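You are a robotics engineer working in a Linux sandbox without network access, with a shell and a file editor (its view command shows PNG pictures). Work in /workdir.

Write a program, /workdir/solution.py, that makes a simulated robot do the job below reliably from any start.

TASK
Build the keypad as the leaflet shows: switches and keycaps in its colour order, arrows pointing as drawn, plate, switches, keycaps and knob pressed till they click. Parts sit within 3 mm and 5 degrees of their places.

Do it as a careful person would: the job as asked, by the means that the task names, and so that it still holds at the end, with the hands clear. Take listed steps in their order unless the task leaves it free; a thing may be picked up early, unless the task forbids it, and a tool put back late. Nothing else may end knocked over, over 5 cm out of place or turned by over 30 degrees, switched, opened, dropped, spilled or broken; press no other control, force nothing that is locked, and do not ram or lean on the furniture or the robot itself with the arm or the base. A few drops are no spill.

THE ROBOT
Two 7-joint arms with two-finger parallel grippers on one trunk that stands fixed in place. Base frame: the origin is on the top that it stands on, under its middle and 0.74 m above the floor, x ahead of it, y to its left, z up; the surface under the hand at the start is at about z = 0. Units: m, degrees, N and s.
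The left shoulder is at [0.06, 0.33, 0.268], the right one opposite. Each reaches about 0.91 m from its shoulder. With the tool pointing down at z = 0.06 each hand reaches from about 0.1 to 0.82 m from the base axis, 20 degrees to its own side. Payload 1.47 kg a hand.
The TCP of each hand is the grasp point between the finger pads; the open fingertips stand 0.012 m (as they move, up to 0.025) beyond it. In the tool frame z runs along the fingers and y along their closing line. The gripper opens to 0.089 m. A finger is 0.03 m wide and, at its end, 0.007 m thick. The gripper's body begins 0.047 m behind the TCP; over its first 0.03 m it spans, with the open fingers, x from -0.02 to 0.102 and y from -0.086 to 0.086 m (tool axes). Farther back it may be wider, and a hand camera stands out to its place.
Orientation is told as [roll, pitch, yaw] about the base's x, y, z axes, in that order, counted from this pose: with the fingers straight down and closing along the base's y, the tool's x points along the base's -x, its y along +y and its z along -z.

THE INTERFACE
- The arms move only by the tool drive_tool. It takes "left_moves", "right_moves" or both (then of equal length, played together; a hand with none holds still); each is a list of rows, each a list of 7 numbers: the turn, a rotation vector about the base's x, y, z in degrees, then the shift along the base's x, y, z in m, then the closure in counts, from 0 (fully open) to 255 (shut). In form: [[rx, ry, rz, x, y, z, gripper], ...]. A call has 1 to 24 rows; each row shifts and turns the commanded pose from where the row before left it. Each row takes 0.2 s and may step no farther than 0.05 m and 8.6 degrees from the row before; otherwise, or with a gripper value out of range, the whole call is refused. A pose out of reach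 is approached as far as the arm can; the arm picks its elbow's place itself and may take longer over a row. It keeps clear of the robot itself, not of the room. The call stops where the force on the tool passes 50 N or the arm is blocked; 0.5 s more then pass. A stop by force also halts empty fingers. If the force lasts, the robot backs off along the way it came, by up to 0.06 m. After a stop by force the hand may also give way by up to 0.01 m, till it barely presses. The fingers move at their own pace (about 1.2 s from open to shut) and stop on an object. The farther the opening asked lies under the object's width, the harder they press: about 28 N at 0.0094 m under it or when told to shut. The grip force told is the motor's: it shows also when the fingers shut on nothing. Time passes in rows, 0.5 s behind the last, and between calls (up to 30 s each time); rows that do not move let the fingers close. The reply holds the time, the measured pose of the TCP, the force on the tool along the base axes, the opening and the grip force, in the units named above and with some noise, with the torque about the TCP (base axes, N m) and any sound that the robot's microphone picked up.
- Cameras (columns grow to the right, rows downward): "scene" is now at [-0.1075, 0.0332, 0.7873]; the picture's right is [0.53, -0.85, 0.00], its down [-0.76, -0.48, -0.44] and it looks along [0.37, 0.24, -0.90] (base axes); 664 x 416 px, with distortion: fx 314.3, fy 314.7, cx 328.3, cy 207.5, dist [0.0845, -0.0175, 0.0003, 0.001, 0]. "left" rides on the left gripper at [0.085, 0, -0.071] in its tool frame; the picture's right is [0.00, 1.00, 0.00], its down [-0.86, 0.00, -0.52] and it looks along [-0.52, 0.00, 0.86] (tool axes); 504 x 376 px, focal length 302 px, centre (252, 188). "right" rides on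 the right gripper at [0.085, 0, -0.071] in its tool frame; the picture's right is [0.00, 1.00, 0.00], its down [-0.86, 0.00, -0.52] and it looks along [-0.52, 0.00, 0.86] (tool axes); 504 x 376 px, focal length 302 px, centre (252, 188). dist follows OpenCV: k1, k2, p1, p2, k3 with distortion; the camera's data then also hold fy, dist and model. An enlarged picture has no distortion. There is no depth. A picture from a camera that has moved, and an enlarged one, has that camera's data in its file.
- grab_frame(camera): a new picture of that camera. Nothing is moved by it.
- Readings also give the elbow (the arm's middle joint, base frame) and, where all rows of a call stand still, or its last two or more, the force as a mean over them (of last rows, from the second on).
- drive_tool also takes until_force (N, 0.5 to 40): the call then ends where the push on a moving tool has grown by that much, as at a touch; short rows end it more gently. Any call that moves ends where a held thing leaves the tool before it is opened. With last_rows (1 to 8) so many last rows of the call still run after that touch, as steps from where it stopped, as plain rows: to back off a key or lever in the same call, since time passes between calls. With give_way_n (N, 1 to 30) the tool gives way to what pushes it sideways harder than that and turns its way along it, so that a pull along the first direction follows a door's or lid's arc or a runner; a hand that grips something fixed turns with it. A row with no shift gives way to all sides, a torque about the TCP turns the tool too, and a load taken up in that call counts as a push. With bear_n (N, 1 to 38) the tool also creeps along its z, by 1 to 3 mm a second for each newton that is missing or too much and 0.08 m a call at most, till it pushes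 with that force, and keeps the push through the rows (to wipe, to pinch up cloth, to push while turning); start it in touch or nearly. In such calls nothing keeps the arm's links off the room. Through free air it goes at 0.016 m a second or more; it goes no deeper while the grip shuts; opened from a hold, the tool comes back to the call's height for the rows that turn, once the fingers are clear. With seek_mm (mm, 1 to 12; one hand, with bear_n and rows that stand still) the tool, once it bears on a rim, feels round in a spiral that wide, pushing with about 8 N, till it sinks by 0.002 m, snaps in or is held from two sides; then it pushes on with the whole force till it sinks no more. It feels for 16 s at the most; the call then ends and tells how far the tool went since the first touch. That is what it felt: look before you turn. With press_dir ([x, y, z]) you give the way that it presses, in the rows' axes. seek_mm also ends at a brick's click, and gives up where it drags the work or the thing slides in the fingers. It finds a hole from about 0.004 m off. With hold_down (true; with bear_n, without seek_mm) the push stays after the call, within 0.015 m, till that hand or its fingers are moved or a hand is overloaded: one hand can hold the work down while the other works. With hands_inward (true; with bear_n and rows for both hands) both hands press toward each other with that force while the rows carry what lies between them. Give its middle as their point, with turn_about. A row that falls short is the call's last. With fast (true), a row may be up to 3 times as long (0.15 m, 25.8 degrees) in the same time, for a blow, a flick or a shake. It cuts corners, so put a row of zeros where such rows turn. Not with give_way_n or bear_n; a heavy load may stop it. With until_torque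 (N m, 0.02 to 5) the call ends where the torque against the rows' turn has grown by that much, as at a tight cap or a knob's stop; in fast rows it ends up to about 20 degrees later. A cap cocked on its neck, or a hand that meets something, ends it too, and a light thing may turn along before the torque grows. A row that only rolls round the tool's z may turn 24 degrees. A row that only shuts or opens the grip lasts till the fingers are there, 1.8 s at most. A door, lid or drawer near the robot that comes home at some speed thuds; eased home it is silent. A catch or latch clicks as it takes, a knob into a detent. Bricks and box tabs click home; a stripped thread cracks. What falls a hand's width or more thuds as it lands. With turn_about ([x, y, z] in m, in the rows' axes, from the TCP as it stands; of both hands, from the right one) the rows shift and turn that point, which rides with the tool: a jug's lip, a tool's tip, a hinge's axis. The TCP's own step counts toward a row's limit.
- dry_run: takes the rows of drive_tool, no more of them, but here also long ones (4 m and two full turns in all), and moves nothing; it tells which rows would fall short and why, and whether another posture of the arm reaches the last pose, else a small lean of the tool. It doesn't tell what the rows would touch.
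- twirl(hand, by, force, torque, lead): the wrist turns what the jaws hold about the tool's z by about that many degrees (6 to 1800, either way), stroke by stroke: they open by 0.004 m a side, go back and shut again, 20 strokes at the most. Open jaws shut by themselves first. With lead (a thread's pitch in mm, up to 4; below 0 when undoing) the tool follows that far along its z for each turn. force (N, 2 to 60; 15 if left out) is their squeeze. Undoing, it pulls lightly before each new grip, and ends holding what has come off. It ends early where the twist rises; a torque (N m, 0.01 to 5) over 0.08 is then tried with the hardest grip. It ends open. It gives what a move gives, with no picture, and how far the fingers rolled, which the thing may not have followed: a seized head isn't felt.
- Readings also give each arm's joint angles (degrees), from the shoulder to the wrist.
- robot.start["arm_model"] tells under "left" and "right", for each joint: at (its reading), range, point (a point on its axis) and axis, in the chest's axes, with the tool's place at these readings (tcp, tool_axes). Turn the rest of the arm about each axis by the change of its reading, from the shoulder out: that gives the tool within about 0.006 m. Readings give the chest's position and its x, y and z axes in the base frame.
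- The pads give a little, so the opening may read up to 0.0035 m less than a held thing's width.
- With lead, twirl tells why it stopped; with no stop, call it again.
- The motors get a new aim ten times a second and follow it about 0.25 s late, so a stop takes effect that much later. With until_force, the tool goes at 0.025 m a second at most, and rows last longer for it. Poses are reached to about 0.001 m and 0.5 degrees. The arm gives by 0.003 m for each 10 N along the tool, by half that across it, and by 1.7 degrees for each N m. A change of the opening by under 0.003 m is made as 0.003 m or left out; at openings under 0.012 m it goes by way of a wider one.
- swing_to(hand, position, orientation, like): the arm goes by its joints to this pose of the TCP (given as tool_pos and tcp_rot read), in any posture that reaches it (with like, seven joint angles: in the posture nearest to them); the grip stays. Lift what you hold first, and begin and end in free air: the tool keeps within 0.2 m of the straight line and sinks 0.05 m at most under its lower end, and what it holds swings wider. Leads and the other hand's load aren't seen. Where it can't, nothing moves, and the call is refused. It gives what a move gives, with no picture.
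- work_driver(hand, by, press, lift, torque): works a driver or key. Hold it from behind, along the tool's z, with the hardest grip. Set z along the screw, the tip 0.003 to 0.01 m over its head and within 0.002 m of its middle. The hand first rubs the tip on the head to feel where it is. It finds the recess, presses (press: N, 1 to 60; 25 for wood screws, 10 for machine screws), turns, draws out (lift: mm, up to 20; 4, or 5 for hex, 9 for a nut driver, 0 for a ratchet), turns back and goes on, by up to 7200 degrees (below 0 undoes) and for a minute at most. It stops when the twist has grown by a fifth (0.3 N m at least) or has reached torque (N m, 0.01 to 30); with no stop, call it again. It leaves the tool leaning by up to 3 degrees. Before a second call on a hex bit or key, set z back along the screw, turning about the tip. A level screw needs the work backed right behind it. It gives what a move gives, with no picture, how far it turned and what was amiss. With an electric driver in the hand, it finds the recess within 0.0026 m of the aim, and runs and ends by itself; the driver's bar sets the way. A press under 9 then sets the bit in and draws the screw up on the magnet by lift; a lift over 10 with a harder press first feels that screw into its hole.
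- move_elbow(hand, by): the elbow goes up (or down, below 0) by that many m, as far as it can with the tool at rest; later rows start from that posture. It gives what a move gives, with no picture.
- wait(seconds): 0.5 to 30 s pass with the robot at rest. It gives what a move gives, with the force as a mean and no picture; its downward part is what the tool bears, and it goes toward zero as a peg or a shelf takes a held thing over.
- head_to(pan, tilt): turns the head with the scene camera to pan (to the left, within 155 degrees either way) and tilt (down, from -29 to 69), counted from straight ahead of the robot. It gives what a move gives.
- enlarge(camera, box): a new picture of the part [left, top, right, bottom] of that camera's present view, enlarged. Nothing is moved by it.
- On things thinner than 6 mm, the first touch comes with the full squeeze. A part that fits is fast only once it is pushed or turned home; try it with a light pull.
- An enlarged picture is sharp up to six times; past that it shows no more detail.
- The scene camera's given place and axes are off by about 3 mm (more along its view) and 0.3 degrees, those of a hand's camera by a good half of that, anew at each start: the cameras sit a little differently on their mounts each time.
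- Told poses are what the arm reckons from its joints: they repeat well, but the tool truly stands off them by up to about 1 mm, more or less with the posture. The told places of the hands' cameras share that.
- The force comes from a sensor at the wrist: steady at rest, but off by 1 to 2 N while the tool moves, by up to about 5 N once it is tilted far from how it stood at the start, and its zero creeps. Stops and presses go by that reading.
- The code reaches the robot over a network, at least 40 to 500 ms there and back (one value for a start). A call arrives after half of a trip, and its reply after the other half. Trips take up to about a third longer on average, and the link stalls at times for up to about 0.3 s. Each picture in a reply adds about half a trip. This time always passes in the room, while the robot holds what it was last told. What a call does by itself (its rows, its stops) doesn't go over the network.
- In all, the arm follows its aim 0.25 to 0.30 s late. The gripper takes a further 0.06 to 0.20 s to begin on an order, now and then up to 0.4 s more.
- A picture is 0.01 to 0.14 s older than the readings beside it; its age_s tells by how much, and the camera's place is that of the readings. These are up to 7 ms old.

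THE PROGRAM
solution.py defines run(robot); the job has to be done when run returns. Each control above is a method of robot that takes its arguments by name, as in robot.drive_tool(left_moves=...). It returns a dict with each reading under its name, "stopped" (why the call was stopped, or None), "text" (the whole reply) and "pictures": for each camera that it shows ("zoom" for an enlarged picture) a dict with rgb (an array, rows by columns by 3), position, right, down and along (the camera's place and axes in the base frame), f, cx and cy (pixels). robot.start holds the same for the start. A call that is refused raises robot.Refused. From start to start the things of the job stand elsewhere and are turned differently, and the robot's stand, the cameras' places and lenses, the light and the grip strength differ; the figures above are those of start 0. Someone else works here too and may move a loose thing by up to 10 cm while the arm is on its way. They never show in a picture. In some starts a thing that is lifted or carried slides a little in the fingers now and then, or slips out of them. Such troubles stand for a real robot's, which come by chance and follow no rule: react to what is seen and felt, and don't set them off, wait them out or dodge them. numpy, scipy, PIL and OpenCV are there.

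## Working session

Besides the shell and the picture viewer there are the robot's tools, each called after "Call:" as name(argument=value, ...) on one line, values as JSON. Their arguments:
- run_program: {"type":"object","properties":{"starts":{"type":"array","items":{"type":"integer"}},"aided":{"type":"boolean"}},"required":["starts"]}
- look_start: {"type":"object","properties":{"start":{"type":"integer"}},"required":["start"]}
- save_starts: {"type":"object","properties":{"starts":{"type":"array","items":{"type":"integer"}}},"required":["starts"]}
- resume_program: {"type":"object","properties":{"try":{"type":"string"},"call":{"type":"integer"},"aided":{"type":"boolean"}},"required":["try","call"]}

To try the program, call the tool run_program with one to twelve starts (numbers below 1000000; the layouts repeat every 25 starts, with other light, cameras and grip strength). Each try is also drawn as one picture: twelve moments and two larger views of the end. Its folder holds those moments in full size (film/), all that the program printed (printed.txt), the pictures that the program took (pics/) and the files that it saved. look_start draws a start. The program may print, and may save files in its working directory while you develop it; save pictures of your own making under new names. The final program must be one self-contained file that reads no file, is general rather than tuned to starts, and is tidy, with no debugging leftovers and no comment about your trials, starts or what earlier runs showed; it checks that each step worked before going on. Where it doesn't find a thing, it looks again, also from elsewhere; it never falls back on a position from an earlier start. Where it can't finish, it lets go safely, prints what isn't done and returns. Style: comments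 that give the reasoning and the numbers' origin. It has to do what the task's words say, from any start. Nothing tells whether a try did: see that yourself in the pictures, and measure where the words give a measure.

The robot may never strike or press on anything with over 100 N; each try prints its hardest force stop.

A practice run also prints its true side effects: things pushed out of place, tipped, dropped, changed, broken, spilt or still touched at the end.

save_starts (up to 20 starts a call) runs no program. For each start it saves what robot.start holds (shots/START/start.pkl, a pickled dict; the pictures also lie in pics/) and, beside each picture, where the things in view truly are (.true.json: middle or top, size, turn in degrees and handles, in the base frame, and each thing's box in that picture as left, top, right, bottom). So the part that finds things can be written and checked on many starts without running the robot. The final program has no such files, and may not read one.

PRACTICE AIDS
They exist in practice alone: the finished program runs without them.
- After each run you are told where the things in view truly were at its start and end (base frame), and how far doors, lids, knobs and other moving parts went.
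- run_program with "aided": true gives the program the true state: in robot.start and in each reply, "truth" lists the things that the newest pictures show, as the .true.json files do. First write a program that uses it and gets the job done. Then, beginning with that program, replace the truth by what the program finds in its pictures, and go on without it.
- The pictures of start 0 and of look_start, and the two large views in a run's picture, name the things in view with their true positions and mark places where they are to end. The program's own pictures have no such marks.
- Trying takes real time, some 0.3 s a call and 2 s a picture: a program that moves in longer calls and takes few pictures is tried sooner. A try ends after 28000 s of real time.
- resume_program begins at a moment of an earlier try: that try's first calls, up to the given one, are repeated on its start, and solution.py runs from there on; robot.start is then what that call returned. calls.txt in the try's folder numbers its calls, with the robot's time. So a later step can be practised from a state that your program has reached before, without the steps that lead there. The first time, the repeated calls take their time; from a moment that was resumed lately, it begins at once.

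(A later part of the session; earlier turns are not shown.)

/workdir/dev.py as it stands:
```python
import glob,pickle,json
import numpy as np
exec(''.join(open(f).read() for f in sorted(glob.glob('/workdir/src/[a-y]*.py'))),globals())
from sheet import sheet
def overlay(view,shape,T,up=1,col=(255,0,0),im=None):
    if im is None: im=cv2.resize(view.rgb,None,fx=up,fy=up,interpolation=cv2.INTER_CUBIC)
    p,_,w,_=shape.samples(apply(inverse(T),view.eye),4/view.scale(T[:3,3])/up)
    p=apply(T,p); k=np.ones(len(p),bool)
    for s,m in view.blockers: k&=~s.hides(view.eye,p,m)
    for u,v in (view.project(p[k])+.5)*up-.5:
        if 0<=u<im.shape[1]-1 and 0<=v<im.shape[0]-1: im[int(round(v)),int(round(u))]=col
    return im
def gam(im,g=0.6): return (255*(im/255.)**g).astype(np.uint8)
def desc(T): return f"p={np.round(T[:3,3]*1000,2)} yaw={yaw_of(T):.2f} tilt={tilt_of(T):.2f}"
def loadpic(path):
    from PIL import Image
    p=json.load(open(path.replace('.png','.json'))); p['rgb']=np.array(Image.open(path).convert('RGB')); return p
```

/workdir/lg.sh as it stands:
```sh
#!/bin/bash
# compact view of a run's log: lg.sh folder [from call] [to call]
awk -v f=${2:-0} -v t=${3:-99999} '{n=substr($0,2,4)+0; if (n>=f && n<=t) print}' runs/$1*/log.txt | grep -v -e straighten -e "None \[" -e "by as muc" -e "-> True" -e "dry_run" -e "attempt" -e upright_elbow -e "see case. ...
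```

```bash
cd /workdir && sed -n 300,660p src/h_job.py
```

```text
            for other in self.neighbours(part, 0.025):
                if other.small and not looks:
                    self.refine(other)

    def neighbours(self, part, distance):
        """The things that lie beside a part, within that distance of it, nearest first."""
        outline = apply(part.T, part_points(part))[:, None, :2]
        gaps = {other: np.linalg.norm(outline - apply(other.T, part_points(other))[:, :2], axis=-1).min()
                for other in self.lying() if other is not part and (other.small or part.T[2, 3] < other.T[2, 3] + 0.015)}
        return sorted((other for other in gaps if gaps[other] < distance), key=gaps.get)

    def take(self, part, fine=()):
        """Pick the part up, with one of the fine grasps if possible; False if the fingers have no room."""
        hand = self.hand
        grasp, T = self.reach_for(part, fine)
        if grasp is None:
            return False
        goal = T @ grasp.tool
        if hand.lower(goal, 4):
            short = hand.T[2, 3] - goal[2, 3]
            if short > 1.5 * MM:
                self.note_touch()
                raise Setback(f"a finger met something beside the {part.name}")
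            hand.rise(0.7 * MM)
        hand.grip(0)
        error = abs(hand.opening - grasp.width)
        if error > (9 * MM if part.small else 3.5 * MM):
            hand.grip(grasp.opening)
            raise Setback(f"the fingers missed the {part.name}")
        self.held, self.hold = (part, grasp, inverse(hand.T) @ T), hand.opening
        if error > 2 * MM:
            self.distrust_grasp()
        self.follow([goal @ BACK])
        self.check_hold()
        return True

    def note_touch(self):
        """Something unseen stands under the fingers or their load: keep off that spot from now on."""
        points = hand_points(self.hand.opening, self.hand.opening)[:TIP_POINTS]
        if self.held:
            points = np.vstack([points, apply(self.held[2], part_points(self.held[0]))])
        points = apply(self.hand.T, points)
        np.maximum.at(self.fixed, cell_of(points), points[:, 2].min())

    def distrust_grasp(self):
        """From now on the held part is only good for being put down and taken anew."""
        part, grasp, inside = self.held
        self.held = part, grasp._replace(fine=False), inside

    def check_hold(self):
        if self.hand.opening < self.hold - 2 * MM:
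            self.distrust_grasp()
            raise Setback(f"the {self.held[0].name} slips in the fingers")

    def let_go(self):
        part, grasp, inside = self.held
        part.T, self.held = self.hand.T @ inside, None
        self.hand.grip(self.hand.opening + 6 * MM)

    def free_places(self, part, yaw):
        """Level poses for the part on the bare table, those with much room and a short way there first."""
        taken = (self.obstacles(part).heights > 0) | (np.abs(GRID - (0.27, 0.14)) > (0.2, 0.25)).any(-1)
        room = ndimage.distance_transform_edt(~taken) * CELL
        spots = GRID[::6, ::6][room[::6, ::6] > part.size[1] / 2 + 0.008]
        radius = np.linalg.norm(spots - self.hand.base, axis=1)
        cost = np.linalg.norm(spots - self.hand.T[:2, 3], axis=1) + 3 * np.clip(0.25 - radius, 0, 1)
        cost -= 6 * np.minimum(room[cell_of(spots)], 0.04 + part.size[0] / 4)
        outline = part_points(part)
        for spot in spots[np.argsort(cost)]:
            for change in sorted(range(-180, 180, 15), key=abs):
                T = flat(*spot, 0, yaw + change)
                if room[cell_of(apply(T, outline))].min() > 0.008:
                    yield T

    def setting_down(self):
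        """Tool poses that set the held part down where it can be taken for building or, if it is the case, built on."""
        hand = self.hand
        part, _, inside = self.held
        obstacles, points = self.obstacles(), hand_points(hand.opening, hand.opening + 6 * MM)
        wanted = fine_grasps(part) if part is self.keypad or self.keypad.T is None else self.usable(part, self.keypad.T)
        # The tool leans so that the part is as upright as can be, and is lowered till the part or a finger touches.
        tool = tool_pose(0, 0, 0, 0, np.clip(math.degrees(math.atan2(inside[0, 2], -inside[2, 2])), *LEANS))
        lowest = min(apply(tool @ inside, part.shape.corners())[:, 2].min(), apply(tool, points[:TIP_POINTS])[:, 2].min())
        yaw = yaw_of(tool @ inside) if (tool @ inside)[2, 2] > 0.7 else 0
        tool = flat(0, 0, 0, -yaw) @ pose((*-apply(tool @ inside, part.middle)[:2], -lowest)) @ tool
        offered = []
        for T in self.free_places(part, yaw + yaw_of(hand.T @ pose(rotation=DOWN))):
            if any(is_near(T, other, 30, 100) for other in offered):
                continue
            if hand.reaches(T @ tool) and obstacles.clear(raised(T @ tool, 5 * MM), points, True):
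                if self.workable(T) if part is self.keypad else self.grasps(part, T, wanted, obstacles):
                    offered.append(T)
                    yield T @ tool

    def put_aside(self):
        """Set the held part down on the table, feeling the way: something may have been put there meanwhile."""
        hand, part = self.hand, self.held[0]
        self.check_hold()
        self.look_in_hand(hand.look(apply(hand.T @ self.held[2], part.shape.corners()), 1.5))
        for last_try in (False, True):
            hover = self.go((raised(T, HOVER) for T in islice(self.setting_down(), 12)), lambda T: [raised(T, -HOVER)])
            self.check_hold()
            hand.lower(raised(hover, -HOVER - 3 * MM), 3)
            self.check_hold()
            # If the touch comes early at two places, the part just hangs lower than it seemed to.
            if hand.T[2, 3] < hover[2, 3] - HOVER + 6 * MM or last_try:
                break
            self.note_touch()
            self.follow([hover])
        self.let_go()
        if part.T[2, 2] > 0.7:
            part.T = flat(*apply(part.T, part.middle)[:2], 0, yaw_of(part.T))
        hand.move(hand.aim @ BACK)

    def shift(self, part):
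        """Move a part to a better place; if its neighbours leave the fingers no room, move one of them first."""
        for thing in [part] + self.neighbours(part, 0.04):
            if self.take(thing):
                return self.put_aside()
        raise Setback(f"the fingers can't get at the {part.name}")

    # -- building -------------------------------------------------------------

    def workable(self, T):
        """Whether the remaining parts can be built into a keypad at that pose."""
        obstacles = self.obstacles(self.keypad, *self.remaining()[:1])
        return tilt_of(T) < 2 and all(self.usable(part, T, obstacles) for part in self.remaining())

    def orient(self):
        """Turn the keypad's frame so that the orange label is on its -y side, as in the leaflet."""
        keypad, shares = self.keypad, {}
        label = np.stack(np.meshgrid(np.linspace(-50, -24, 14), [-25.2], np.linspace(4, 9, 3)), -1)[0] * MM
        for half_turn in (0, 180):
            T = keypad.T @ flat(0, 0, 0, half_turn)
            poses = self.viewpoints(T[:3, 3], 0.21, yaw_of(T) + np.array([90, 65, 115, 45, 135]), (0, 12))
            if any(map(self.route, poses)):
                self.go(poses)
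                self.relocate(keypad)
                points = apply(keypad.T @ flat(0, 0, 0, half_turn), label)
                rgb, _ = self.hand.look(points.reshape(-1, 3), 2).colours(points)
                shares[half_turn] = np.mean(likeness(rgb * self.gains / (rgb * self.gains).mean(-1, keepdims=True), "label"))
        if not shares:
            raise Setback("the case's label can't be seen")
        half_turn = max((0, 180), key=lambda angle: shares.get(angle, 0.35))
        keypad.T = keypad.T @ flat(0, 0, 0, half_turn)
        self.oriented = True

    def insert(self):
        """Lower the held part into its seat; if it meets the rim, work it in."""
        hand, keypad = self.hand, self.keypad
        part, grasp, _ = self.held
        kind, snaps = KINDS[part.kind], hand.snaps
        lead = (kind.entry - kind.seat) * MM

        def seated():
            # Parts that have to be pressed stop 1 to 1.6 mm over their seats.
            self.check_hold()
            return hand.snaps > snaps or hand.T[2, 3] - goal[2, 3] < min(2.4 * MM, 0.6 * lead)

        for _ in range(2):
            self.go([raised(self.seat(part) @ grasp.tool, HOVER)], lambda hover: [raised(hover, -HOVER)])
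            self.check_hold()
            self.relocate(keypad)
            if not self.ready(part):
                raise Setback("the keypad has moved")
            self.follow([raised(self.seat(part) @ inverse(self.held[2]), lead + 7 * MM)])
            self.check_hold()
            self.line_up()
            goal = self.seat(part) @ inverse(self.held[2])
            self.follow([raised(goal, lead + 3.5 * MM)])
            hand.move(raised(goal, -3 * MM), step=1.5 * MM, until_force=4)
            if not seated():
                hand.wiggle(1.5 if part.small else 0.4)
            for _ in range(2):
                if seated() or not hand.seek():
                    break
            # Once it has entered, the part draws the light keypad along with it.
            keypad.T = pose((*(hand.T - goal)[:2, 3], 0)) @ keypad.T
            if seated():
                return self.let_go()
            self.follow([raised(hand.aim, 0.02)], step=0.004)
        self.distrust_grasp()
        raise Setback(f"the {part.name} doesn't go into its seat")

    def line_up(self):
        """Measure the held part and the keypad below it in one picture, so that the camera's own errors cancel."""
        hand, keypad = self.hand, self.keypad
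        part, grasp, inside = self.held
        around = apply(self.seat(part), rect(56, 56, 5) if part.small else rect(135, 55, 0))
        view = hand.look(np.vstack([around, apply(hand.T @ inside, part.shape.corners())]), 1.05)
        limits = (3, 5) if part.small else (7, 8)
        if not self.look_in_hand(view) or not is_near(grasp.tool @ self.held[2], np.eye(4), *limits, part.kind == "knob"):
            self.distrust_grasp()
            raise Setback(f"the {part.name} has slid in the fingers")
        firm = (1.5, 1.5, 0.02, 0.02, 0.02, 0.5)
        T, quality = search(self.past_load(view, 0.7 * MM), keypad.shape, shifted(keypad.T, 2 * MM), firm)
        if quality > 0.6:
            keypad.T = T

    def nearest_grip(self, part):
        """Of the tool poses that put the part in, the one for which the hand has to turn least."""
        goals = [self.seat(part) @ grasp.tool for grasp in self.usable(part, self.keypad.T)]
        if not goals:
            raise Setback("the keypad has moved")
        return min(goals, key=lambda goal: round(np.linalg.norm(rotation_between(self.hand.aim, goal))))

    def press(self, part):
        """Push the part with the shut fingertips, a few newtons more at a time, till it clicks."""
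        hand = self.hand
        yaw = yaw_of(inverse(self.seat(part)) @ self.nearest_grip(part) @ pose(rotation=DOWN))
        home = self.seat(part) @ gripping(KINDS[part.kind].fine[0][0], part.size[2] / MM, yaw, 0)
        # The fingers shut above the part and, on the plate, above the encoder's shaft (33 mm).
        above = raised(home, 0.008 if part.small else 0.015)
        if np.linalg.norm(hand.aim[:2, 3] - home[:2, 3]) > 0.025 or not is_near(hand.aim, home, 150, 10):
            self.go([raised(home, HOVER)])
        self.follow([raised(hand.aim, above[2, 3] - hand.aim[2, 3])])
        hand.grip(0)
        self.follow([above])
        snaps, rest = hand.snaps, hand.force
        hand.move(raised(home, -2 * MM), step=1.5 * MM, until_force=4)
        for _ in range(24):
            push = hand.force - rest
            if hand.snaps > snaps or push[2] > 44:
                break
            # The arm gives 0.3 mm a newton, and pushes sideways as it bends: steer that away.
            row = np.r_[0, 0, 0, np.clip(0.12 * push[:2], -0.8, 0.8) * MM, -0.3 * min(5, 46 - push[2]) * MM]
            if not hand.drive([row, np.zeros(6), np.zeros(6)], loaded=True):
                break
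        hand.move(raised(home, 2 * MM), step=0.004, loaded=True)

    def inspect(self, part):
        """Look at the keypad from above with the fingers open, and tell whether the part lies in its place."""
        hand, keypad = self.hand, self.keypad
        others = [other for other in self.built if other is not part]
        hand.set_opening(0.06)
        self.go([raised(self.nearest_grip(part), 0.05)])
        hand.grip(0.06)
        self.relocate(keypad)
        seat = self.seat(part)
        view = hand.look(apply(seat, part.shape.corners()), 1.7 if part.small else 1.15)
        if part.small:
            if not has_colour(view, part, self.gains, raised(seat, 3 * MM)):
                return False
            view.blockers += [(solid.moved(keypad.T), -0.2 * MM) for solid in assembly(others).solids]
        # Held to the seat's height, a part that stands on the rim fits only well beside its place.
        T, quality = search(view, part.shape, shifted(seat, MM), (3, 3, 0.05, 0.1, 0.1, 3), seat)
        return quality > 0.55 and is_near(T, seat, 2.2, 4, part.kind == "knob")

    def in_seat(self, part, millimetres, degrees):
        """Whether the part, as last seen, lies that near to its place in the keypad."""
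        return part.T is not None and any(is_near(part.T @ flat(0, 0, 0, yaw), self.seat(part), millimetres, degrees, part.kind == "knob")
                                          for yaw in range(0, 360, part.symmetry))

    def add(self, part):
        """From now on the part belongs to the keypad, and is never taken hold of again."""
        self.built.append(part)
        self.keypad.shape, self.keypad.symmetry = assembly(self.built), 360
        if part.kind == "plate":
            self.keypad.colour = part.colour

    def ready(self, part):
        """Whether the part is in the hand in such a way that it can go straight into the keypad as that now stands."""
        held, grasp, _ = self.held
        return (held is part and grasp.fine and self.oriented and self.workable(self.keypad.T)
                and any(np.allclose(grasp.tool, other.tool) for other in self.usable(part, self.keypad.T)))

    def fetch(self, part):
        """Do the next thing toward having the part in the hand or in its seat; True if it is."""
        keypad = self.keypad
        if not self.held:
            if not self.workable(keypad.T):
                return self.shift(keypad)
            if not self.oriented:
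                self.orient()
            if self.in_seat(part, 3, 6):
                return True
            if not self.take(part, self.usable(part, keypad.T)):
                return self.shift(part)
        return self.ready(part) or self.put_aside()

    def attempt(self, part):
        """Do what is next needed to get the part in; returns True once it is."""
        hand, keypad = self.hand, self.keypad
        self.straighten_arm()
        missing = [thing for thing in (keypad, part) if thing.T is None]
        if missing:
            self.survey(missing)
        if part not in self.built:
            if not self.fetch(part):
                return False
            snaps = hand.snaps
            try:
                if self.held:
                    self.insert()
                if part.kind != "board" and hand.snaps == snaps:
                    self.press(part)
            finally:
                if hand.snaps > snaps and not self.held:
                    self.add(part)
        if not self.inspect(part):
            if part not in self.built:
                part.T = None
            raise Setback(f"the {part.name} isn't in its place")
        if part not in self.built:
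            if part.kind != "board":
                self.unheard.append(part)
                if self.unheard.count(part) < 3:
                    raise Setback(f"the {part.name} doesn't click")
            self.add(part)
        return True

    def back_off(self):
        """Get clear after a setback, and feel whether the fingers still hold something."""
        hand = self.hand
        if hand.T[2, 3] < 0.09:
            hand.move(hand.aim @ pose((0, 0, -min(HOVER, 0.1 - hand.T[2, 3]))))
        if self.held:
            hand.grip(0)
            self.hold = hand.opening
            if hand.opening < 2 * MM:
                self.held[0].T = self.held = None

    def empty_hand(self):
        """Put down whatever is still held: in a free place if there is a way, else straight down."""
        try:
            if self.held:
                self.put_aside()
        except Setback:
            if self.held:
                self.hand.lower(raised(self.hand.aim, -self.hand.aim[2, 3]), 3)
                self.let_go()

    def build(self):
        """Work through the leaflet's steps; returns what stopped the job, or None."""
        for part in self.remaining():
            trouble = f"the {part.name} can't be got into the hand the right way"
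            for _ in range(ATTEMPTS):
                try:
                    if self.attempt(part):
                        break
                except Setback as setback:
                    trouble = str(setback)
                    self.back_off()
            else:
                return trouble
        return None


def run(robot):
    # The left hand reaches everything, so the right one is put out of its way, turning with its arm.
    right = Hand(robot, "right")
    right.rise(0.04)
    right.move(*right.arc(right.aim, tool_pose(0.3, -0.5, 0.34, right.polar(right.T)[3] - 35)), step=0.04)
    builder = Builder(robot)
    builder.hand.rise(0.03)
    trouble = builder.build()
    builder.empty_hand()
    builder.hand.move(builder.hand.aim @ pose((0, 0, -0.08)))
    if trouble:
        print(f"Stopped because {trouble}. Not built in:", ", ".join(part.name for part in builder.remaining()))
```

```bash
cd /workdir && ./lg.sh 037_start9 | cut -c1-200 | sed -n 1,150p; ls runs/037_start9 runs/037_start9/film; cat ex/harness.py | head -150
```

```text
4 survey [2]
21 see board (197.7,-145.6,9.4 y28.7 t9.7) q=0.83 OK
22 see plate (300.6,-100.1,15.0 y-96.6 t0.4) q=0.97 OK
23 see yellow switch (431.9,77.8,1.4 y63.8 t0.7) q=0.92 OK
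24 see green keycap (137.6,-51.4,1.2 y-161.3 t0.1) q=0.87 OK
25 see orange keycap (373.6,19.1,1.4 y-4.1 t0.3) q=0.90 OK
26 see teal keycap (383.5,120.5,1.7 y-166.2 t0.2) q=0.90 OK
27 see knob (141.4,61.6,-0.2 y26.3 t0.5) q=0.88 OK
30 see case (151.5,262.1,0.5 y88.7 t0.4) q=0.88 OK
31 see red switch (98.1,101.9,1.5 y59.5 t0.7) q=0.96 OK
32 see brown switch (321.1,265.7,8.9 y24.4 t0.6) q=0.75 OK
36 see blue switch (268.8,360.1,8.3 y99.6 t0.7) q=0.88 OK
37 see purple keycap (525.3,351.6,1.6 y-40.2 t0.1) q=0.92 OK
40 shift case
40 take case
41 DRY 24 left hand would fall short row 24 (row 24: the arm would meet the robot's body; short by 0.014 m and 0.0 degrees; no clear posture reaches t
42 DRY 24 left hand would fall short row 24 (row 24: the arm would meet the robot's body; short by 0.014 m and 0.0 degrees; no clear posture reaches t
43 DRY 24 left hand would fall short row 24 (row 24: the arm would meet the robot's body; short by 0.014 m and 0.0 degrees; no clear posture reaches t
50 grasp G(fine=False askew=0 c=11.1 (-55.0,0.0,28.3 y0.0 t161.0)) world (149.7,207.5,28.3 y88.7 t161.0)
52 gripped 49.9
53 put_aside
54 in hand case q=0.15 deg [0.2 0.1 0.3] mm [-0.08 -0.13 -1.07] freez=0.91 op=49.9
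63 -> False 
63 orient
67 see case (313.8,74.9,0.9 y92.9 t0.0) q=0.69 OK
72 see case (315.4,66.3,0.8 y92.8 t0.0) q=0.79 OK
73 -> None (315.9,66.3,-0.0 y92.8 t0.0)
73 take board [2]
77 see board (197.0,-147.1,10.5 y28.7 t9.5) q=0.91 OK
79 grasp G(fine=True askew=0 c=0.0 (32.0,0.0,29.8 y0.0 t180.0)) world (224.5,-136.8,42.9 y138.5 t170.5)
81 gripped 9.4
82 insert
86 psf (0.9,-0.1,9.9 y0.0 t0.1) [ 0.4 0.2 -0.3]
87 in hand board q=0.87 deg [ 0.5 -1.7 -1. ] mm [ 0.72 0.75 -0.03] freez=-0.49 op=9.0
87 keypad moved [0.1 0.11] -0.01
89 psf (-1.0,0.1,1.1 y-0.2 t0.3) [-0.2 -0.4 0.8]
89 psf (-1.0,0.1,1.1 y-0.2 t0.3) [-0.2 -0.4 0.8]
89 psf (-0.1,0.0,1.1 y-0.2 t0.3) [-0.2 -0.4 0.8]
95 seated True board (0.0,-0.4,0.0 y-0.0 t0.0) q=0.93
95 take plate [12]
99 see plate (300.1,-101.6,14.4 y-96.7 t0.2) q=0.95 OK
101 grasp G(fine=True askew=0 c=0.0 (0.0,0.0,21.1 y0.0 t180.0)) world (300.1,-101.6,35.4 y0.0 t180.0)
103 gripped 49.9
104 insert
108 see case (314.5,66.0,0.1 y92.8 t0.0) q=0.83 OK
109 psf (-0.0,0.5,23.7 y-0.2 t0.1) [ 0.1 0.2 -1.1]
110 in hand plate q=0.93 deg [0.7 0.1 0.1] mm [0.02 0.09 0.33] freez=0.43 op=49.9
110 keypad moved [0.25 0.03] -0.04
112 psf (-0.3,-0.2,6.4 y0.1 t0.1) [-0.1 0. 0.5]
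112 wiggle 0.400
113 psf (-0.4,-0.6,5.1 y0.1 t0.3) [-0.5 3.4 7.1]
113 seek
114  it sank and bears again, or is held from [0.3114, 0.0702, 0.038] [2.8, -1.8, 0.0]
114 psf (3.9,2.7,1.2 y-2.2 t1.0) [ 2.8 -1.8 0. ]
114 psf (-0.4,0.0,1.2 y-2.2 t1.0) [ 2.8 -1.8 0. ]
115 press plate
125 HEARD snap [-4.2, 4.8, 19.7]
131 seated True plate (0.1,0.0,0.0 y-0.0 t0.1) q=0.92
131 take red switch [4]
135 see red switch (96.2,99.1,1.2 y59.5 t0.2) q=0.94 OK
137 grasp G(fine=True askew=0 c=0.0 (5.0,0.0,31.3 y0.0 t180.0)) world (99.8,97.0,31.3 y0.0 t180.0)
139 gripped 14.4
140 insert
144 psf (-0.1,0.7,11.2 y-0.0 t0.3) [ 0.1 0.2 -0.2]
145 in hand red switch q=0.79 deg [-0.6 -0.1 0. ] mm [ 0.53 -0.3 -0.18] freez=0.41 op=14.4
145 keypad moved [-0.22 -0.1 ] -0.0
147 psf (-0.4,-0.2,1.3 y0.3 t0.2) [0.4 0.3 0.6]
147 psf (-0.4,-0.2,1.3 y0.3 t0.2) [0.4 0.3 0.6]
147 psf (-0.1,-0.1,1.3 y0.3 t0.2) [0.4 0.3 0.6]
148 press red switch
160 HEARD snap [-3.3, 4.3, 21.4]
166 seated True red switch (-0.2,-0.0,0.0 y0.1 t0.0) q=0.84
166 take blue switch [4]
170 see blue switch (268.1,360.9,0.8 y99.6 t0.4) q=0.91 OK
172 grasp G(fine=True askew=0 c=0.0 (5.0,0.0,31.3 y0.0 t180.0)) world (269.1,355.5,31.3 y0.0 t180.0)
174 gripped 14.4
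175 insert
180 psf (-0.2,-0.5,12.3 y-0.1 t0.1) [ 0. 0.2 -0.2]
181 in hand blue switch q=0.76 deg [ 0.4 -0.1 -0. ] mm [-0.02 -0.02 0.3 ] freez=0.40 op=14.4
181 keypad moved [-0.64 -0.06] -0.04
183 psf (-0.0,-0.3,4.2 y-0.1 t0.1) [-0.2 0.2 -0.1]
183 wiggle 1.500
184 HEARD snap [-2.3, 2.7, 6.6]
184 psf (0.1,0.1,0.1 y0.1 t0.3) [-2.3 2.7 6.6]
184 psf (0.1,0.1,0.1 y0.1 t0.3) [-2.3 2.7 6.6]
191 seated True blue switch (-0.0,-0.0,0.0 y-0.2 t0.0) q=0.82
191 take brown switch [4]
195 SETBACK the brown switch has moved
196 survey [1]
212 see brown switch (396.9,257.0,7.5 y54.0 t0.4) q=0.86 OK
212 take brown switch [4]
216 see brown switch (397.1,255.1,7.2 y53.8 t0.4) q=0.85 OK
218 grasp G(fine=True askew=0 c=0.0 (5.0,0.0,31.3 y0.0 t180.0)) world (400.4,259.8,37.3 y0.0 t180.0)
220 gripped 14.4
221 insert
224 see case (312.5,69.7,0.6 y90.5 t0.1) q=0.89 OK
225 psf (-0.4,-0.3,11.6 y0.2 t0.2) [ 0.2 -0.1 0.1]
226 in hand brown switch q=0.61 deg [ 0.1 -7.6 -0. ] mm [ 2.42 -0. 0.12] freez=-1.56 op=14.4
226 SETBACK the brown switch has slid in the fingers
228 gripped 14.4
228 put_aside
229 in hand brown switch q=0.76 deg [0. 0.3 0. ] mm [-0.42 -0.04 0.76] freez=1.35 op=14.4
234 -> False 
234 take brown switch [4]
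238 see brown switch (237.4,67.9,1.4 y90.7 t0.4) q=0.86 OK
240 grasp G(fine=True askew=0 c=0.0 (5.0,0.0,31.3 y0.0 t180.0)) world (237.3,73.7,31.3 y0.0 t180.0)
242 gripped 14.4
243 insert
246 see case (312.5,69.7,0.5 y90.5 t0.1) q=0.89 OK
247 psf (-0.2,0.4,11.8 y-0.1 t0.2) [0.3 0.3 0.1]
248 in hand brown switch q=0.61 deg [-1. -7.2 0.1] mm [ 2.71 -0.24 -0.65] freez=-2.54 op=14.4
248 SETBACK the brown switch has slid in the fingers
250 gripped 14.4
250 put_aside
251 in hand brown switch q=0.76 deg [-0.1 -0. 0. ] mm [-0.44 -0.03 0.62] freez=1.27 op=14.4
256 -> False 
256 take brown switch [4]
260 see brown switch (237.2,67.7,1.5 y0.7 t0.4) q=0.87 OK
262 grasp G(fine=True askew=0 c=0.0 (5.0,0.0,31.3 y0.0 t180.0)) world (237.2,73.7,31.3 y0.0 t180.0)
264 gripped 14.4
265 insert
268 see case (312.4,69.9,0.7 y90.5 t0.1) q=0.89 OK
269 psf (0.8,0.2,11.4 y0.1 t0.0) [ 0. 0.1 -0.1]
270 in hand brown switch q=0.57 deg [-0.4 -5.4 0. ] mm [ 2.36 -0.05 -1.01] freez=-2.90 op=14.4
270 SETBACK the brown switch has slid in the fingers
272 gripped 14.4
272 put_aside
273 in hand brown switch q=0.76 deg [0.1 0.3 0. ] mm [-0.58 -0.01 0.47] freez=1.22 op=14.4
278 -> False 
278 take brown switch [4]
282 see brown switch (237.8,67.6,1.7 y90.8 t0.3) q=0.88 OK
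284 grasp G(fine=True askew=0 c=0.0 (5.0,0.0,31.3 y0.0 t180.0)) world (237.7,73.6,31.3 y0.0 t180.0)
286 gripped 14.4
287 insert
290 see case (312.5,69.6,0.6 y90.5 t0.1) q=0.89 OK
291 psf (-0.2,0.4,12.0 y-0.1 t0.3) [-0.2 0. -0.1]
292 in hand brown switch q=0.71 deg [-0.2 -0. -0. ] mm [-0.16 -0.14 0.11] freez=0.34 op=14.4
292 keypad moved [0.01 0.01] -0.04
294 psf (-0.3,0.1,1.1 y0.1 t0.1) [-0.1 0.5 0.4]
294 psf (-0.3,0.1,1.1 y0.1 t0.1) [-0.1 0.5 0.4]
294 psf (0.0,-0.0,1.1 y0.1 t0.1) [-0.1 0.5 0.4]
295 press brown switch
304 HEARD snap [-3.0, 4.3, 16.6]
309 see case (312.6,69.8,0.7 y90.5 t0.1) q=0.88 OK
310 seated True brown switch (0.0,-0.0,0.0 y0.0 t0.0) q=0.83
310 take yellow switch [4]
314 see yellow switch (431.4,76.4,1.5 y63.7 t0.1) q=0.91 OK
316 grasp G(fine=True askew=0 c=0.0 (5.0,0.0,31.3 y0.0 t180.0)) world (429.6,72.8,31.3 y0.0 t180.0)
318 gripped 14.4
319 insert
runs/037_start9:
calls.txt
film
film.png
keep.pkl
log.txt
pics
printed.txt
solution.py
states.pkl

runs/037_start9/film:
00_0s.png
01_39s.png
02_63s.png
03_102s.png
04_130s.png
05_198s.png
06_248s.png
07_345s.png
08_429s.png
09_591s.png
10_695s.png
11_804s.png


# ===== development harness =====
import pickle, time, traceback
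_LOG = open('log.txt', 'w'); _KEEP = []; _S = dict(depth=0, n=0, truth={}, t=0, pics=0)
def P(*a): print(f"[{_S['n']:4d} {_S['t']:6.0f}]" + '  ' * _S['depth'], *a, file=_LOG, flush=True)
def desc(T): return 'None' if T is None else f"({T[0,3]/MM:.1f},{T[1,3]/MM:.1f},{T[2,3]/MM:.1f} y{yaw_of(T):.1f} t{math.degrees(math.acos(np.clip(T[2,2],-1,1))):.1f})"
def _d(x):
    if isinstance(x, Part): return x.name
    if isinstance(x, Grasp): return f"G(fine={x.fine} askew={x.askew} c={x.cost:.1f} {desc(x.tool)})"
    if isinstance(x, np.ndarray) and x.shape == (4, 4): return desc(x)
    if isinstance(x, (list, tuple)): return f'[{len(x)}]'
    if isinstance(x, (View, Overview)) or callable(x): return ''
    if isinstance(x, float): return f'{x:.3f}'
    return str(x)[:40]
class _Robot:
    def __init__(s, r): s._r = r; s.start = r.start; s.Refused = r.Refused
    def __getattr__(s, name):
        def call(**k):
            try: r = getattr(s._r, name)(**k)
            except s._r.Refused as e: P('REFUSED', name, str(e)[:150]); raise
            _S['n'] += 1; _S['t'] = r.get('t', _S['t']); _S['pics'] += len(r.get('pictures') or {})
            for t in r.get('truth', []): _S['truth'][t['name']] = t
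            if r.get('heard'): P('HEARD', r['heard'], r.get('left_wrist_force'))
            if r.get('stopped'): P('stopped:', r['stopped'][:70], r.get('left_tool_pos'), r.get('left_wrist_force'))
            for key in r:
                if 'out of reach' in key: P(name, key[:40], str(r[key])[:110])
                if 'would fall short' in key: P('DRY', len(k.get('left_moves', [])), key[:60], str(r[key])[:200])
            if name == 'move_elbow': P('elbow', r['left_joint angles'], r['left_tool_pos'])
            return r
        return call
def _wrap(cls, name, post=None):
    f = getattr(cls, name)
    def g(self, *a, **k):
        P(name, *map(_d, a)); _S['depth'] += 1
        try:
            r = f(self, *a, **k)
            if post or r is not None: P('->', _d(r), post(self, *a) if post else '')
            return r
        except Setback as e:
            if not getattr(e, 'told', 0): P('SETBACK', e); e.told = 1
            raise
        finally: _S['depth'] -= 1
    setattr(cls, name, g)
for _n in 'survey take put_aside shift insert press attempt'.split(): _wrap(Builder, _n)
_wrap(Hand, 'upright_elbow', lambda s: s.joints)
_wrap(Builder, 'straighten_arm', lambda s: s.hand.joints)
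_wrap(Builder, 'orient', lambda s: desc(s.keypad.T))
_accept = Builder.accept
def _acc(self, part, view, T, q, doubt):
    r = _accept(self, part, view, T, q, doubt)
    P('see', part.name, desc(T), f'q={q:.2f}', 'OK' if r else 'NO', desc(part.T) if r else '')
    _KEEP.append(dict(tag='see', name=part.name, view=_v(view), T=T, q=q, ok=r, n=_S['n'], built=len(self.built))); return r
Builder.accept = _acc
def _v(view): return dict(rgb=view.rgb, f=view.f, cx=view.centre[0] + .5, cy=view.centre[1] + .5, T=view.T, blockers=[(s.low, s.high, m) for s, m in view.blockers])
_search = search
def search(view, shape, guesses, firm, prior=None):
    r = _search(view, shape, guesses, firm, prior); _S['last'] = (view, *r); return r
_lih = Builder.look_in_hand
def _lh(self, view):
    r = _lih(self, view); part, grasp, inside = self.held; e = row_between(np.eye(4), grasp.tool @ inside); free = grasp.tool @ inverse(self.hand.T) @ _S['last'][1]
    P('in hand', part.name, f"q={_S['last'][2]:.2f}", 'tool-nominal deg', np.round(e[:3], 1), 'mm', np.round(e[3:] / MM, 2), f'freez={free[2,3]/MM:.2f} op={self.hand.opening/MM:.1f}')
    _KEEP.append(dict(tag='held', name=part.name, view=_v(view), T=_S['last'][1], q=_S['last'][2], n=_S['n'], tool=self.hand.T, built=len(self.built), keypad=self.keypad.T)); return r
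Builder.look_in_hand = _lh
_lu = Builder.line_up
def _lu2(self):
    a = self.keypad.T; _lu(self); e = row_between(np.eye(4), inverse(a) @ self.keypad.T); P('keypad moved', np.round(e[3:5] / MM, 2), round(e[2], 2))
Builder.line_up = _lu2
_ch = Builder.check_hold
def _ch2(self):
    part, g, inside = self.held
    if self.keypad.T is not None and part is not self.keypad:
        e = inverse(self.seat(part)) @ self.hand.T @ inside
        if np.linalg.norm(e[:3, 3]) < .03: P('part in seat frame', desc(e), np.round(self.hand.force, 1))
    _ch(self)
Builder.check_hold = _ch2
_is = Builder.inspect
def _is2(self, part):
    r = _is(self, part); v, T, q = _S['last']; P('seated', r, part.name, desc(inverse(self.seat(part)) @ T), f'q={q:.2f}')
    _KEEP.append(dict(tag='seated', name=part.name, view=_v(v), T=T, q=q, n=_S['n'], keypad=self.keypad.T, built=len(self.built))); return r
Builder.inspect = _is2
_rf = Builder.reach_for
def _rf2(self, part, fine):
    g, T = _rf(self, part, fine); P('grasp', _d(g), 'world', desc(T @ g.tool) if g else '', 'j', self.hand.joints); return g, T
Builder.reach_for = _rf2
_gr = Hand.grip
def _gr2(self, o):
    _gr(self, o)
    if o == 0 and self.opening > .001: P(f'gripped {self.opening/MM:.1f}')
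Hand.grip = _gr2
_wrap(Hand, 'seek'); _wrap(Hand, 'wiggle')
import zlib, base64
_STATES = {}
def _snap(b):
    h = b.hand; idx = b.parts.index
    return zlib.compress(pickle.dumps(dict(T=[p.T for p in b.parts], built=[idx(p) for p in b.built], oriented=b.oriented, hold=b.hold,
        held=b.held and (idx(b.held[0]), tuple(b.held[1]), b.held[2]), holders=b.holders, fixed=b.fixed, gains=b.gains,
        hand={k: v for k, v in h.__dict__.items() if k != 'robot'})))
def _restore(robot, blob):
    d = pickle.loads(zlib.decompress(blob)); init = Hand.__init__
    def fake(s, r, name): s.__dict__.update(d['hand']); s.robot = r
    Hand.__init__ = fake; b = Builder(robot); Hand.__init__ = init
    for p, T in zip(b.parts, d['T']): p.T = T
    for i in d['built']: b.add(b.parts[i])
    for k in 'oriented hold holders fixed gains'.split(): setattr(b, k, d[k])
    if d['held']: b.held = (b.parts[d['held'][0]], Grasp(*d['held'][1]), d['held'][2])
    return b
_at = Builder.attempt
def _at2(self, part):
    _STATES[_S['n']] = _snap(self); return _at(self, part)
Builder.attempt = _at2
_run = run
def run(robot):
    t0 = time.time()
    try: _run(_Robot(robot))
    except Exception: P(traceback.format_exc()); raise
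    finally:
        P('END real', round(time.time() - t0), 'pics', _S['pics']); pickle.dump(_KEEP, open('keep.pkl', 'wb')); pickle.dump(_STATES, open('states.pkl', 'wb'))
ATTEMPTS = 9
```

View /workdir/runs/037_start9/film.png

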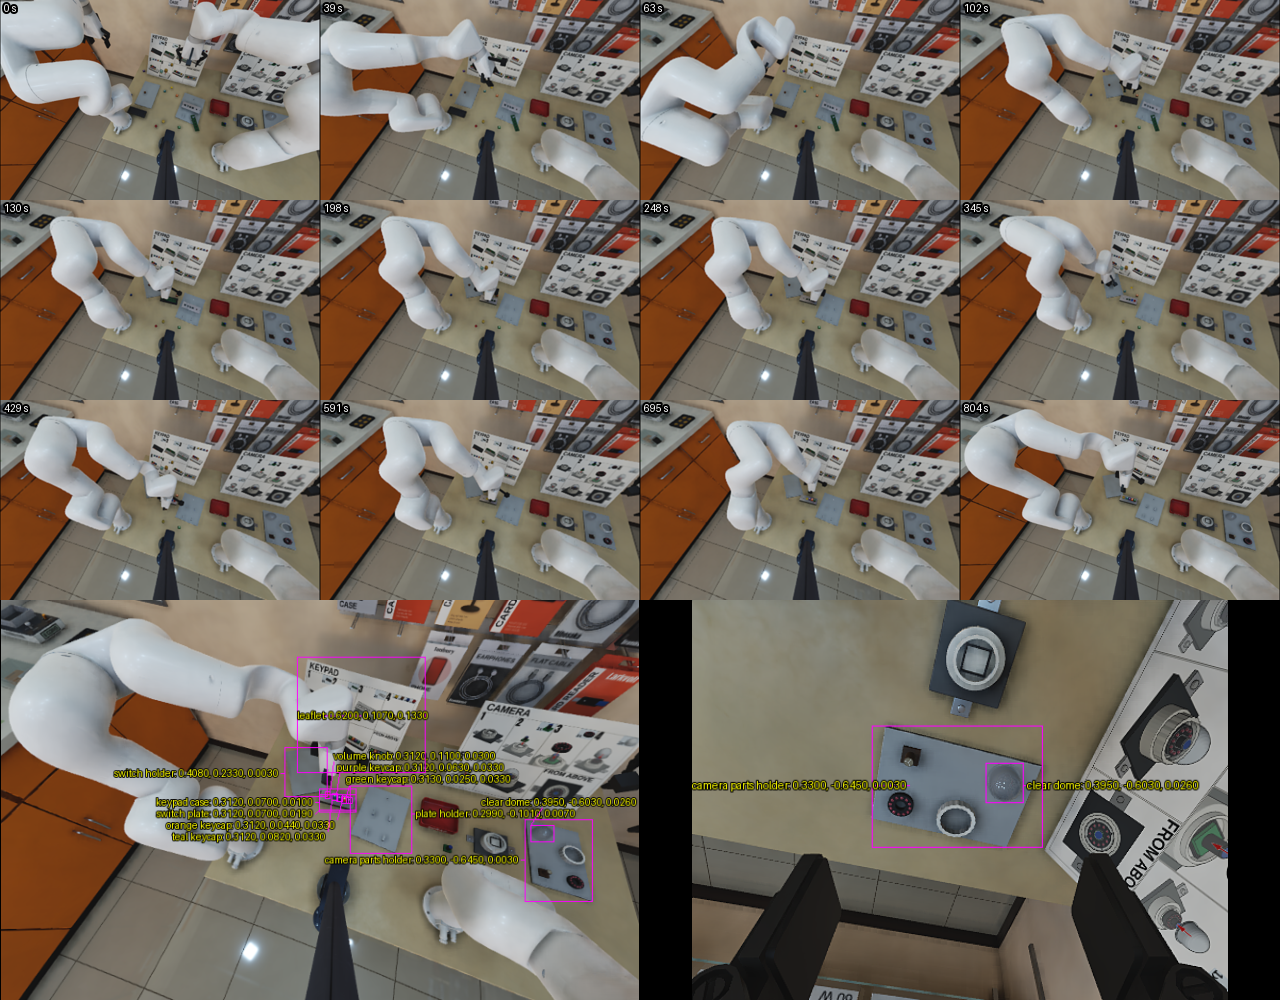

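```bash
cd /workdir && ./lg.sh 037_start9 | cut -c1-200 | sed -n 150,300p | grep -v "psf\|keypad moved"; cat kv.py st.py
```

```text
319 insert
325 in hand yellow switch q=0.82 deg [-0.1 0.1 0. ] mm [ 0.49 -0.02 -0.26] freez=0.30 op=14.4
328 press yellow switch
337 HEARD snap [-2.3, 4.3, 15.5]
343 seated True yellow switch (0.1,0.0,0.0 y0.0 t0.0) q=0.84
343 take green keycap [4]
347 see green keycap (135.8,-52.6,0.6 y-161.3 t0.1) q=0.80 OK
349 grasp G(fine=True askew=0 c=0.0 (6.5,0.0,26.3 y0.0 t180.0)) world (129.3,-54.8,26.3 y0.0 t180.0)
351 gripped 17.9
352 insert
357 in hand green keycap q=0.78 deg [0.1 0.1 0. ] mm [-0.3 -0.02 0.73] freez=1.22 op=17.9
360 press green keycap
371 HEARD snap [-2.3, 3.8, 20.4]
377 seated True green keycap (-0.2,-0.1,0.0 y-0.1 t0.0) q=0.64
377 take orange keycap [4]
381 see orange keycap (373.2,17.9,0.7 y86.0 t0.3) q=0.84 OK
383 grasp G(fine=True askew=0 c=0.0 (6.5,0.0,26.3 y0.0 t180.0)) world (373.7,24.8,26.3 y0.0 t180.0)
385 gripped 17.9
386 insert
389 see case (312.5,69.6,0.6 y90.6 t0.1) q=0.88 OK
391 in hand orange keycap q=0.80 deg [-0. 0.5 0. ] mm [-0.31 -0.02 0.41] freez=0.81 op=17.9
394 press orange keycap
405 HEARD snap [-3.6, 4.5, 21.1]
411 seated True orange keycap (0.0,0.0,0.0 y-0.0 t0.0) q=0.74
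411 take purple keycap [4]
416 see purple keycap (526.0,351.9,0.4 y-40.3 t0.2) q=0.93 OK
418 grasp G(fine=True askew=0 c=0.0 (6.5,0.0,26.3 y0.0 t180.0)) world (531.1,347.6,26.3 y0.0 t180.0)
420 gripped 17.9
421 insert
425 see case (312.9,70.0,0.4 y90.7 t0.0) q=0.84 OK
427 in hand purple keycap q=0.92 deg [0.1 0.4 0. ] mm [-0.23 -0.03 -0.57] freez=-0.46 op=17.9
430 press purple keycap
440 HEARD snap [-2.9, 4.3, 17.6]
445 see case (312.9,69.7,0.6 y90.7 t0.0) q=0.89 OK
446 seated True purple keycap (0.2,-0.0,0.0 y0.1 t0.0) q=0.86
446 take teal keycap [4]
450 see teal keycap (383.3,119.8,0.9 y-166.2 t0.2) q=0.92 OK
452 grasp G(fine=False askew=0 c=8.5 (0.0,10.0,27.0 y0.0 t180.0)) world (385.6,110.7,27.0 y0.0 t180.0)
454 gripped 17.9
455 put_aside
456 in hand teal keycap q=0.83 deg [ 0.2 -0.1 -0. ] mm [-0. 0.38 -0.05] freez=0.39 op=17.9
461 -> False 
461 take teal keycap [4]
465 see teal keycap (390.8,87.5,0.5 y-166.0 t0.1) q=0.93 OK
467 grasp G(fine=True askew=0 c=0.0 (6.5,0.0,26.3 y0.0 t180.0)) world (384.2,85.8,26.3 y0.0 t180.0)
469 gripped 17.9
470 insert
475 in hand teal keycap q=0.88 deg [ 0.3 0.5 -0. ] mm [-0.37 0.01 0.01] freez=0.40 op=17.9
478 press teal keycap
486 HEARD snap [-2.8, 4.8, 14.5]
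492 seated True teal keycap (0.2,0.0,0.0 y-0.0 t0.0) q=0.90
492 take knob [8]
496 see knob (140.0,60.0,1.0 y36.5 t0.9) q=0.77 OK
500 see knob (140.4,59.7,1.1 y14.1 t0.5) q=0.80 OK
502 grasp G(fine=True askew=0 c=0.0 (0.0,0.0,28.0 y0.0 t180.0)) world (140.7,60.4,28.0 y-90.0 t180.0)
504 gripped 19.9
505 insert
510 in hand knob q=0.79 deg [-0.2 -0.1 1.2] mm [ 0.02 -0.09 0. ] freez=0.00 op=19.9
512 wiggle 1.500
514 press knob
526 HEARD snap [-3.3, 5.1, 23.8]
531 see case (312.8,69.9,0.5 y90.7 t0.0) q=0.89 OK
532 seated True knob (-0.4,0.0,0.0 y-2.2 t0.0) q=0.72
533 END real 811 pics 102
"""kv.py run out tag [names...] : contact sheet of kept views with overlays"""
from dev import *
import sys
PARTS={p.name:p for p in kit()}
def mkview(d):
    v=View(d,d['T']); v.blockers=[(Solid(l,h),m) for l,h,m in d['blockers']]; return v
def load(run):
    return pickle.load(open(glob.glob(f'runs/{run}*/keep.pkl')[0],'rb'))
if __name__=='__main__':
    K=load(sys.argv[1]); tag=sys.argv[2]; sel=sys.argv[3:]
    ims=[]
    for k in K:
        if (tag=='all' or k['tag']==tag) and (not sel or any(s in k['name'] or s==str(k['n']) for s in sel)):
            v=mkview(k['view']); im=gam(overlay(v,PARTS[k['name']].shape,k['T']),0.8)
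            im=cv2.resize(im,(420,313),interpolation=cv2.INTER_AREA)
            cv2.putText(im,f"{k['n']} {k['name']} {k['q']:.2f}",(3,14),0,0.5,(255,255,0),1); ims.append(im)
    ims=ims[:12]
    while len(ims)%3: ims.append(ims[0]*0)
    cv2.imwrite('v.png',np.vstack([np.hstack(ims[i:i+3]) for i in range(0,len(ims),3)])[...,::-1])
from dev import *
import zlib
def state(run,n):
    S=pickle.load(open(glob.glob(f'runs/{run}*')[0]+'/states.pkl','rb')); n=max(k for k in S if k<=n)
    d=pickle.loads(zlib.decompress(S[n]))
    b=Builder.__new__(Builder); b.hand=Hand.__new__(Hand); b.hand.__dict__.update(d['hand']); b.hand.can_follow=lambda poses:True
    b.parts=kit(); b.keypad=b.parts[0]; b.built=[]; b.held=None; b.unheard=[]
    for p,T in zip(b.parts,d['T']): p.T=T
    for i in d['built']: b.add(b.parts[i])
    for k in 'oriented hold holders fixed gains'.split(): setattr(b,k,d[k])
    if d['held']: b.held=(b.parts[d['held'][0]],Grasp(*d['held'][1]),d['held'][2])
    b.P={p.name:p for p in b.parts}
    return b
def hmap(b):
    h=b.obstacles().heights
    return cv2.applyColorMap(np.uint8(np.clip(np.sqrt(h/0.1),0,1)*255),cv2.COLORMAP_VIRIDIS)[::-1,::-1]
if __name__=='__main__':
    import sys
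    cv2.imwrite('v.png',np.hstack([hmap(state(a.split(':')[0],int(a.split(':')[1]))) for a in sys.argv[1:]]))
```

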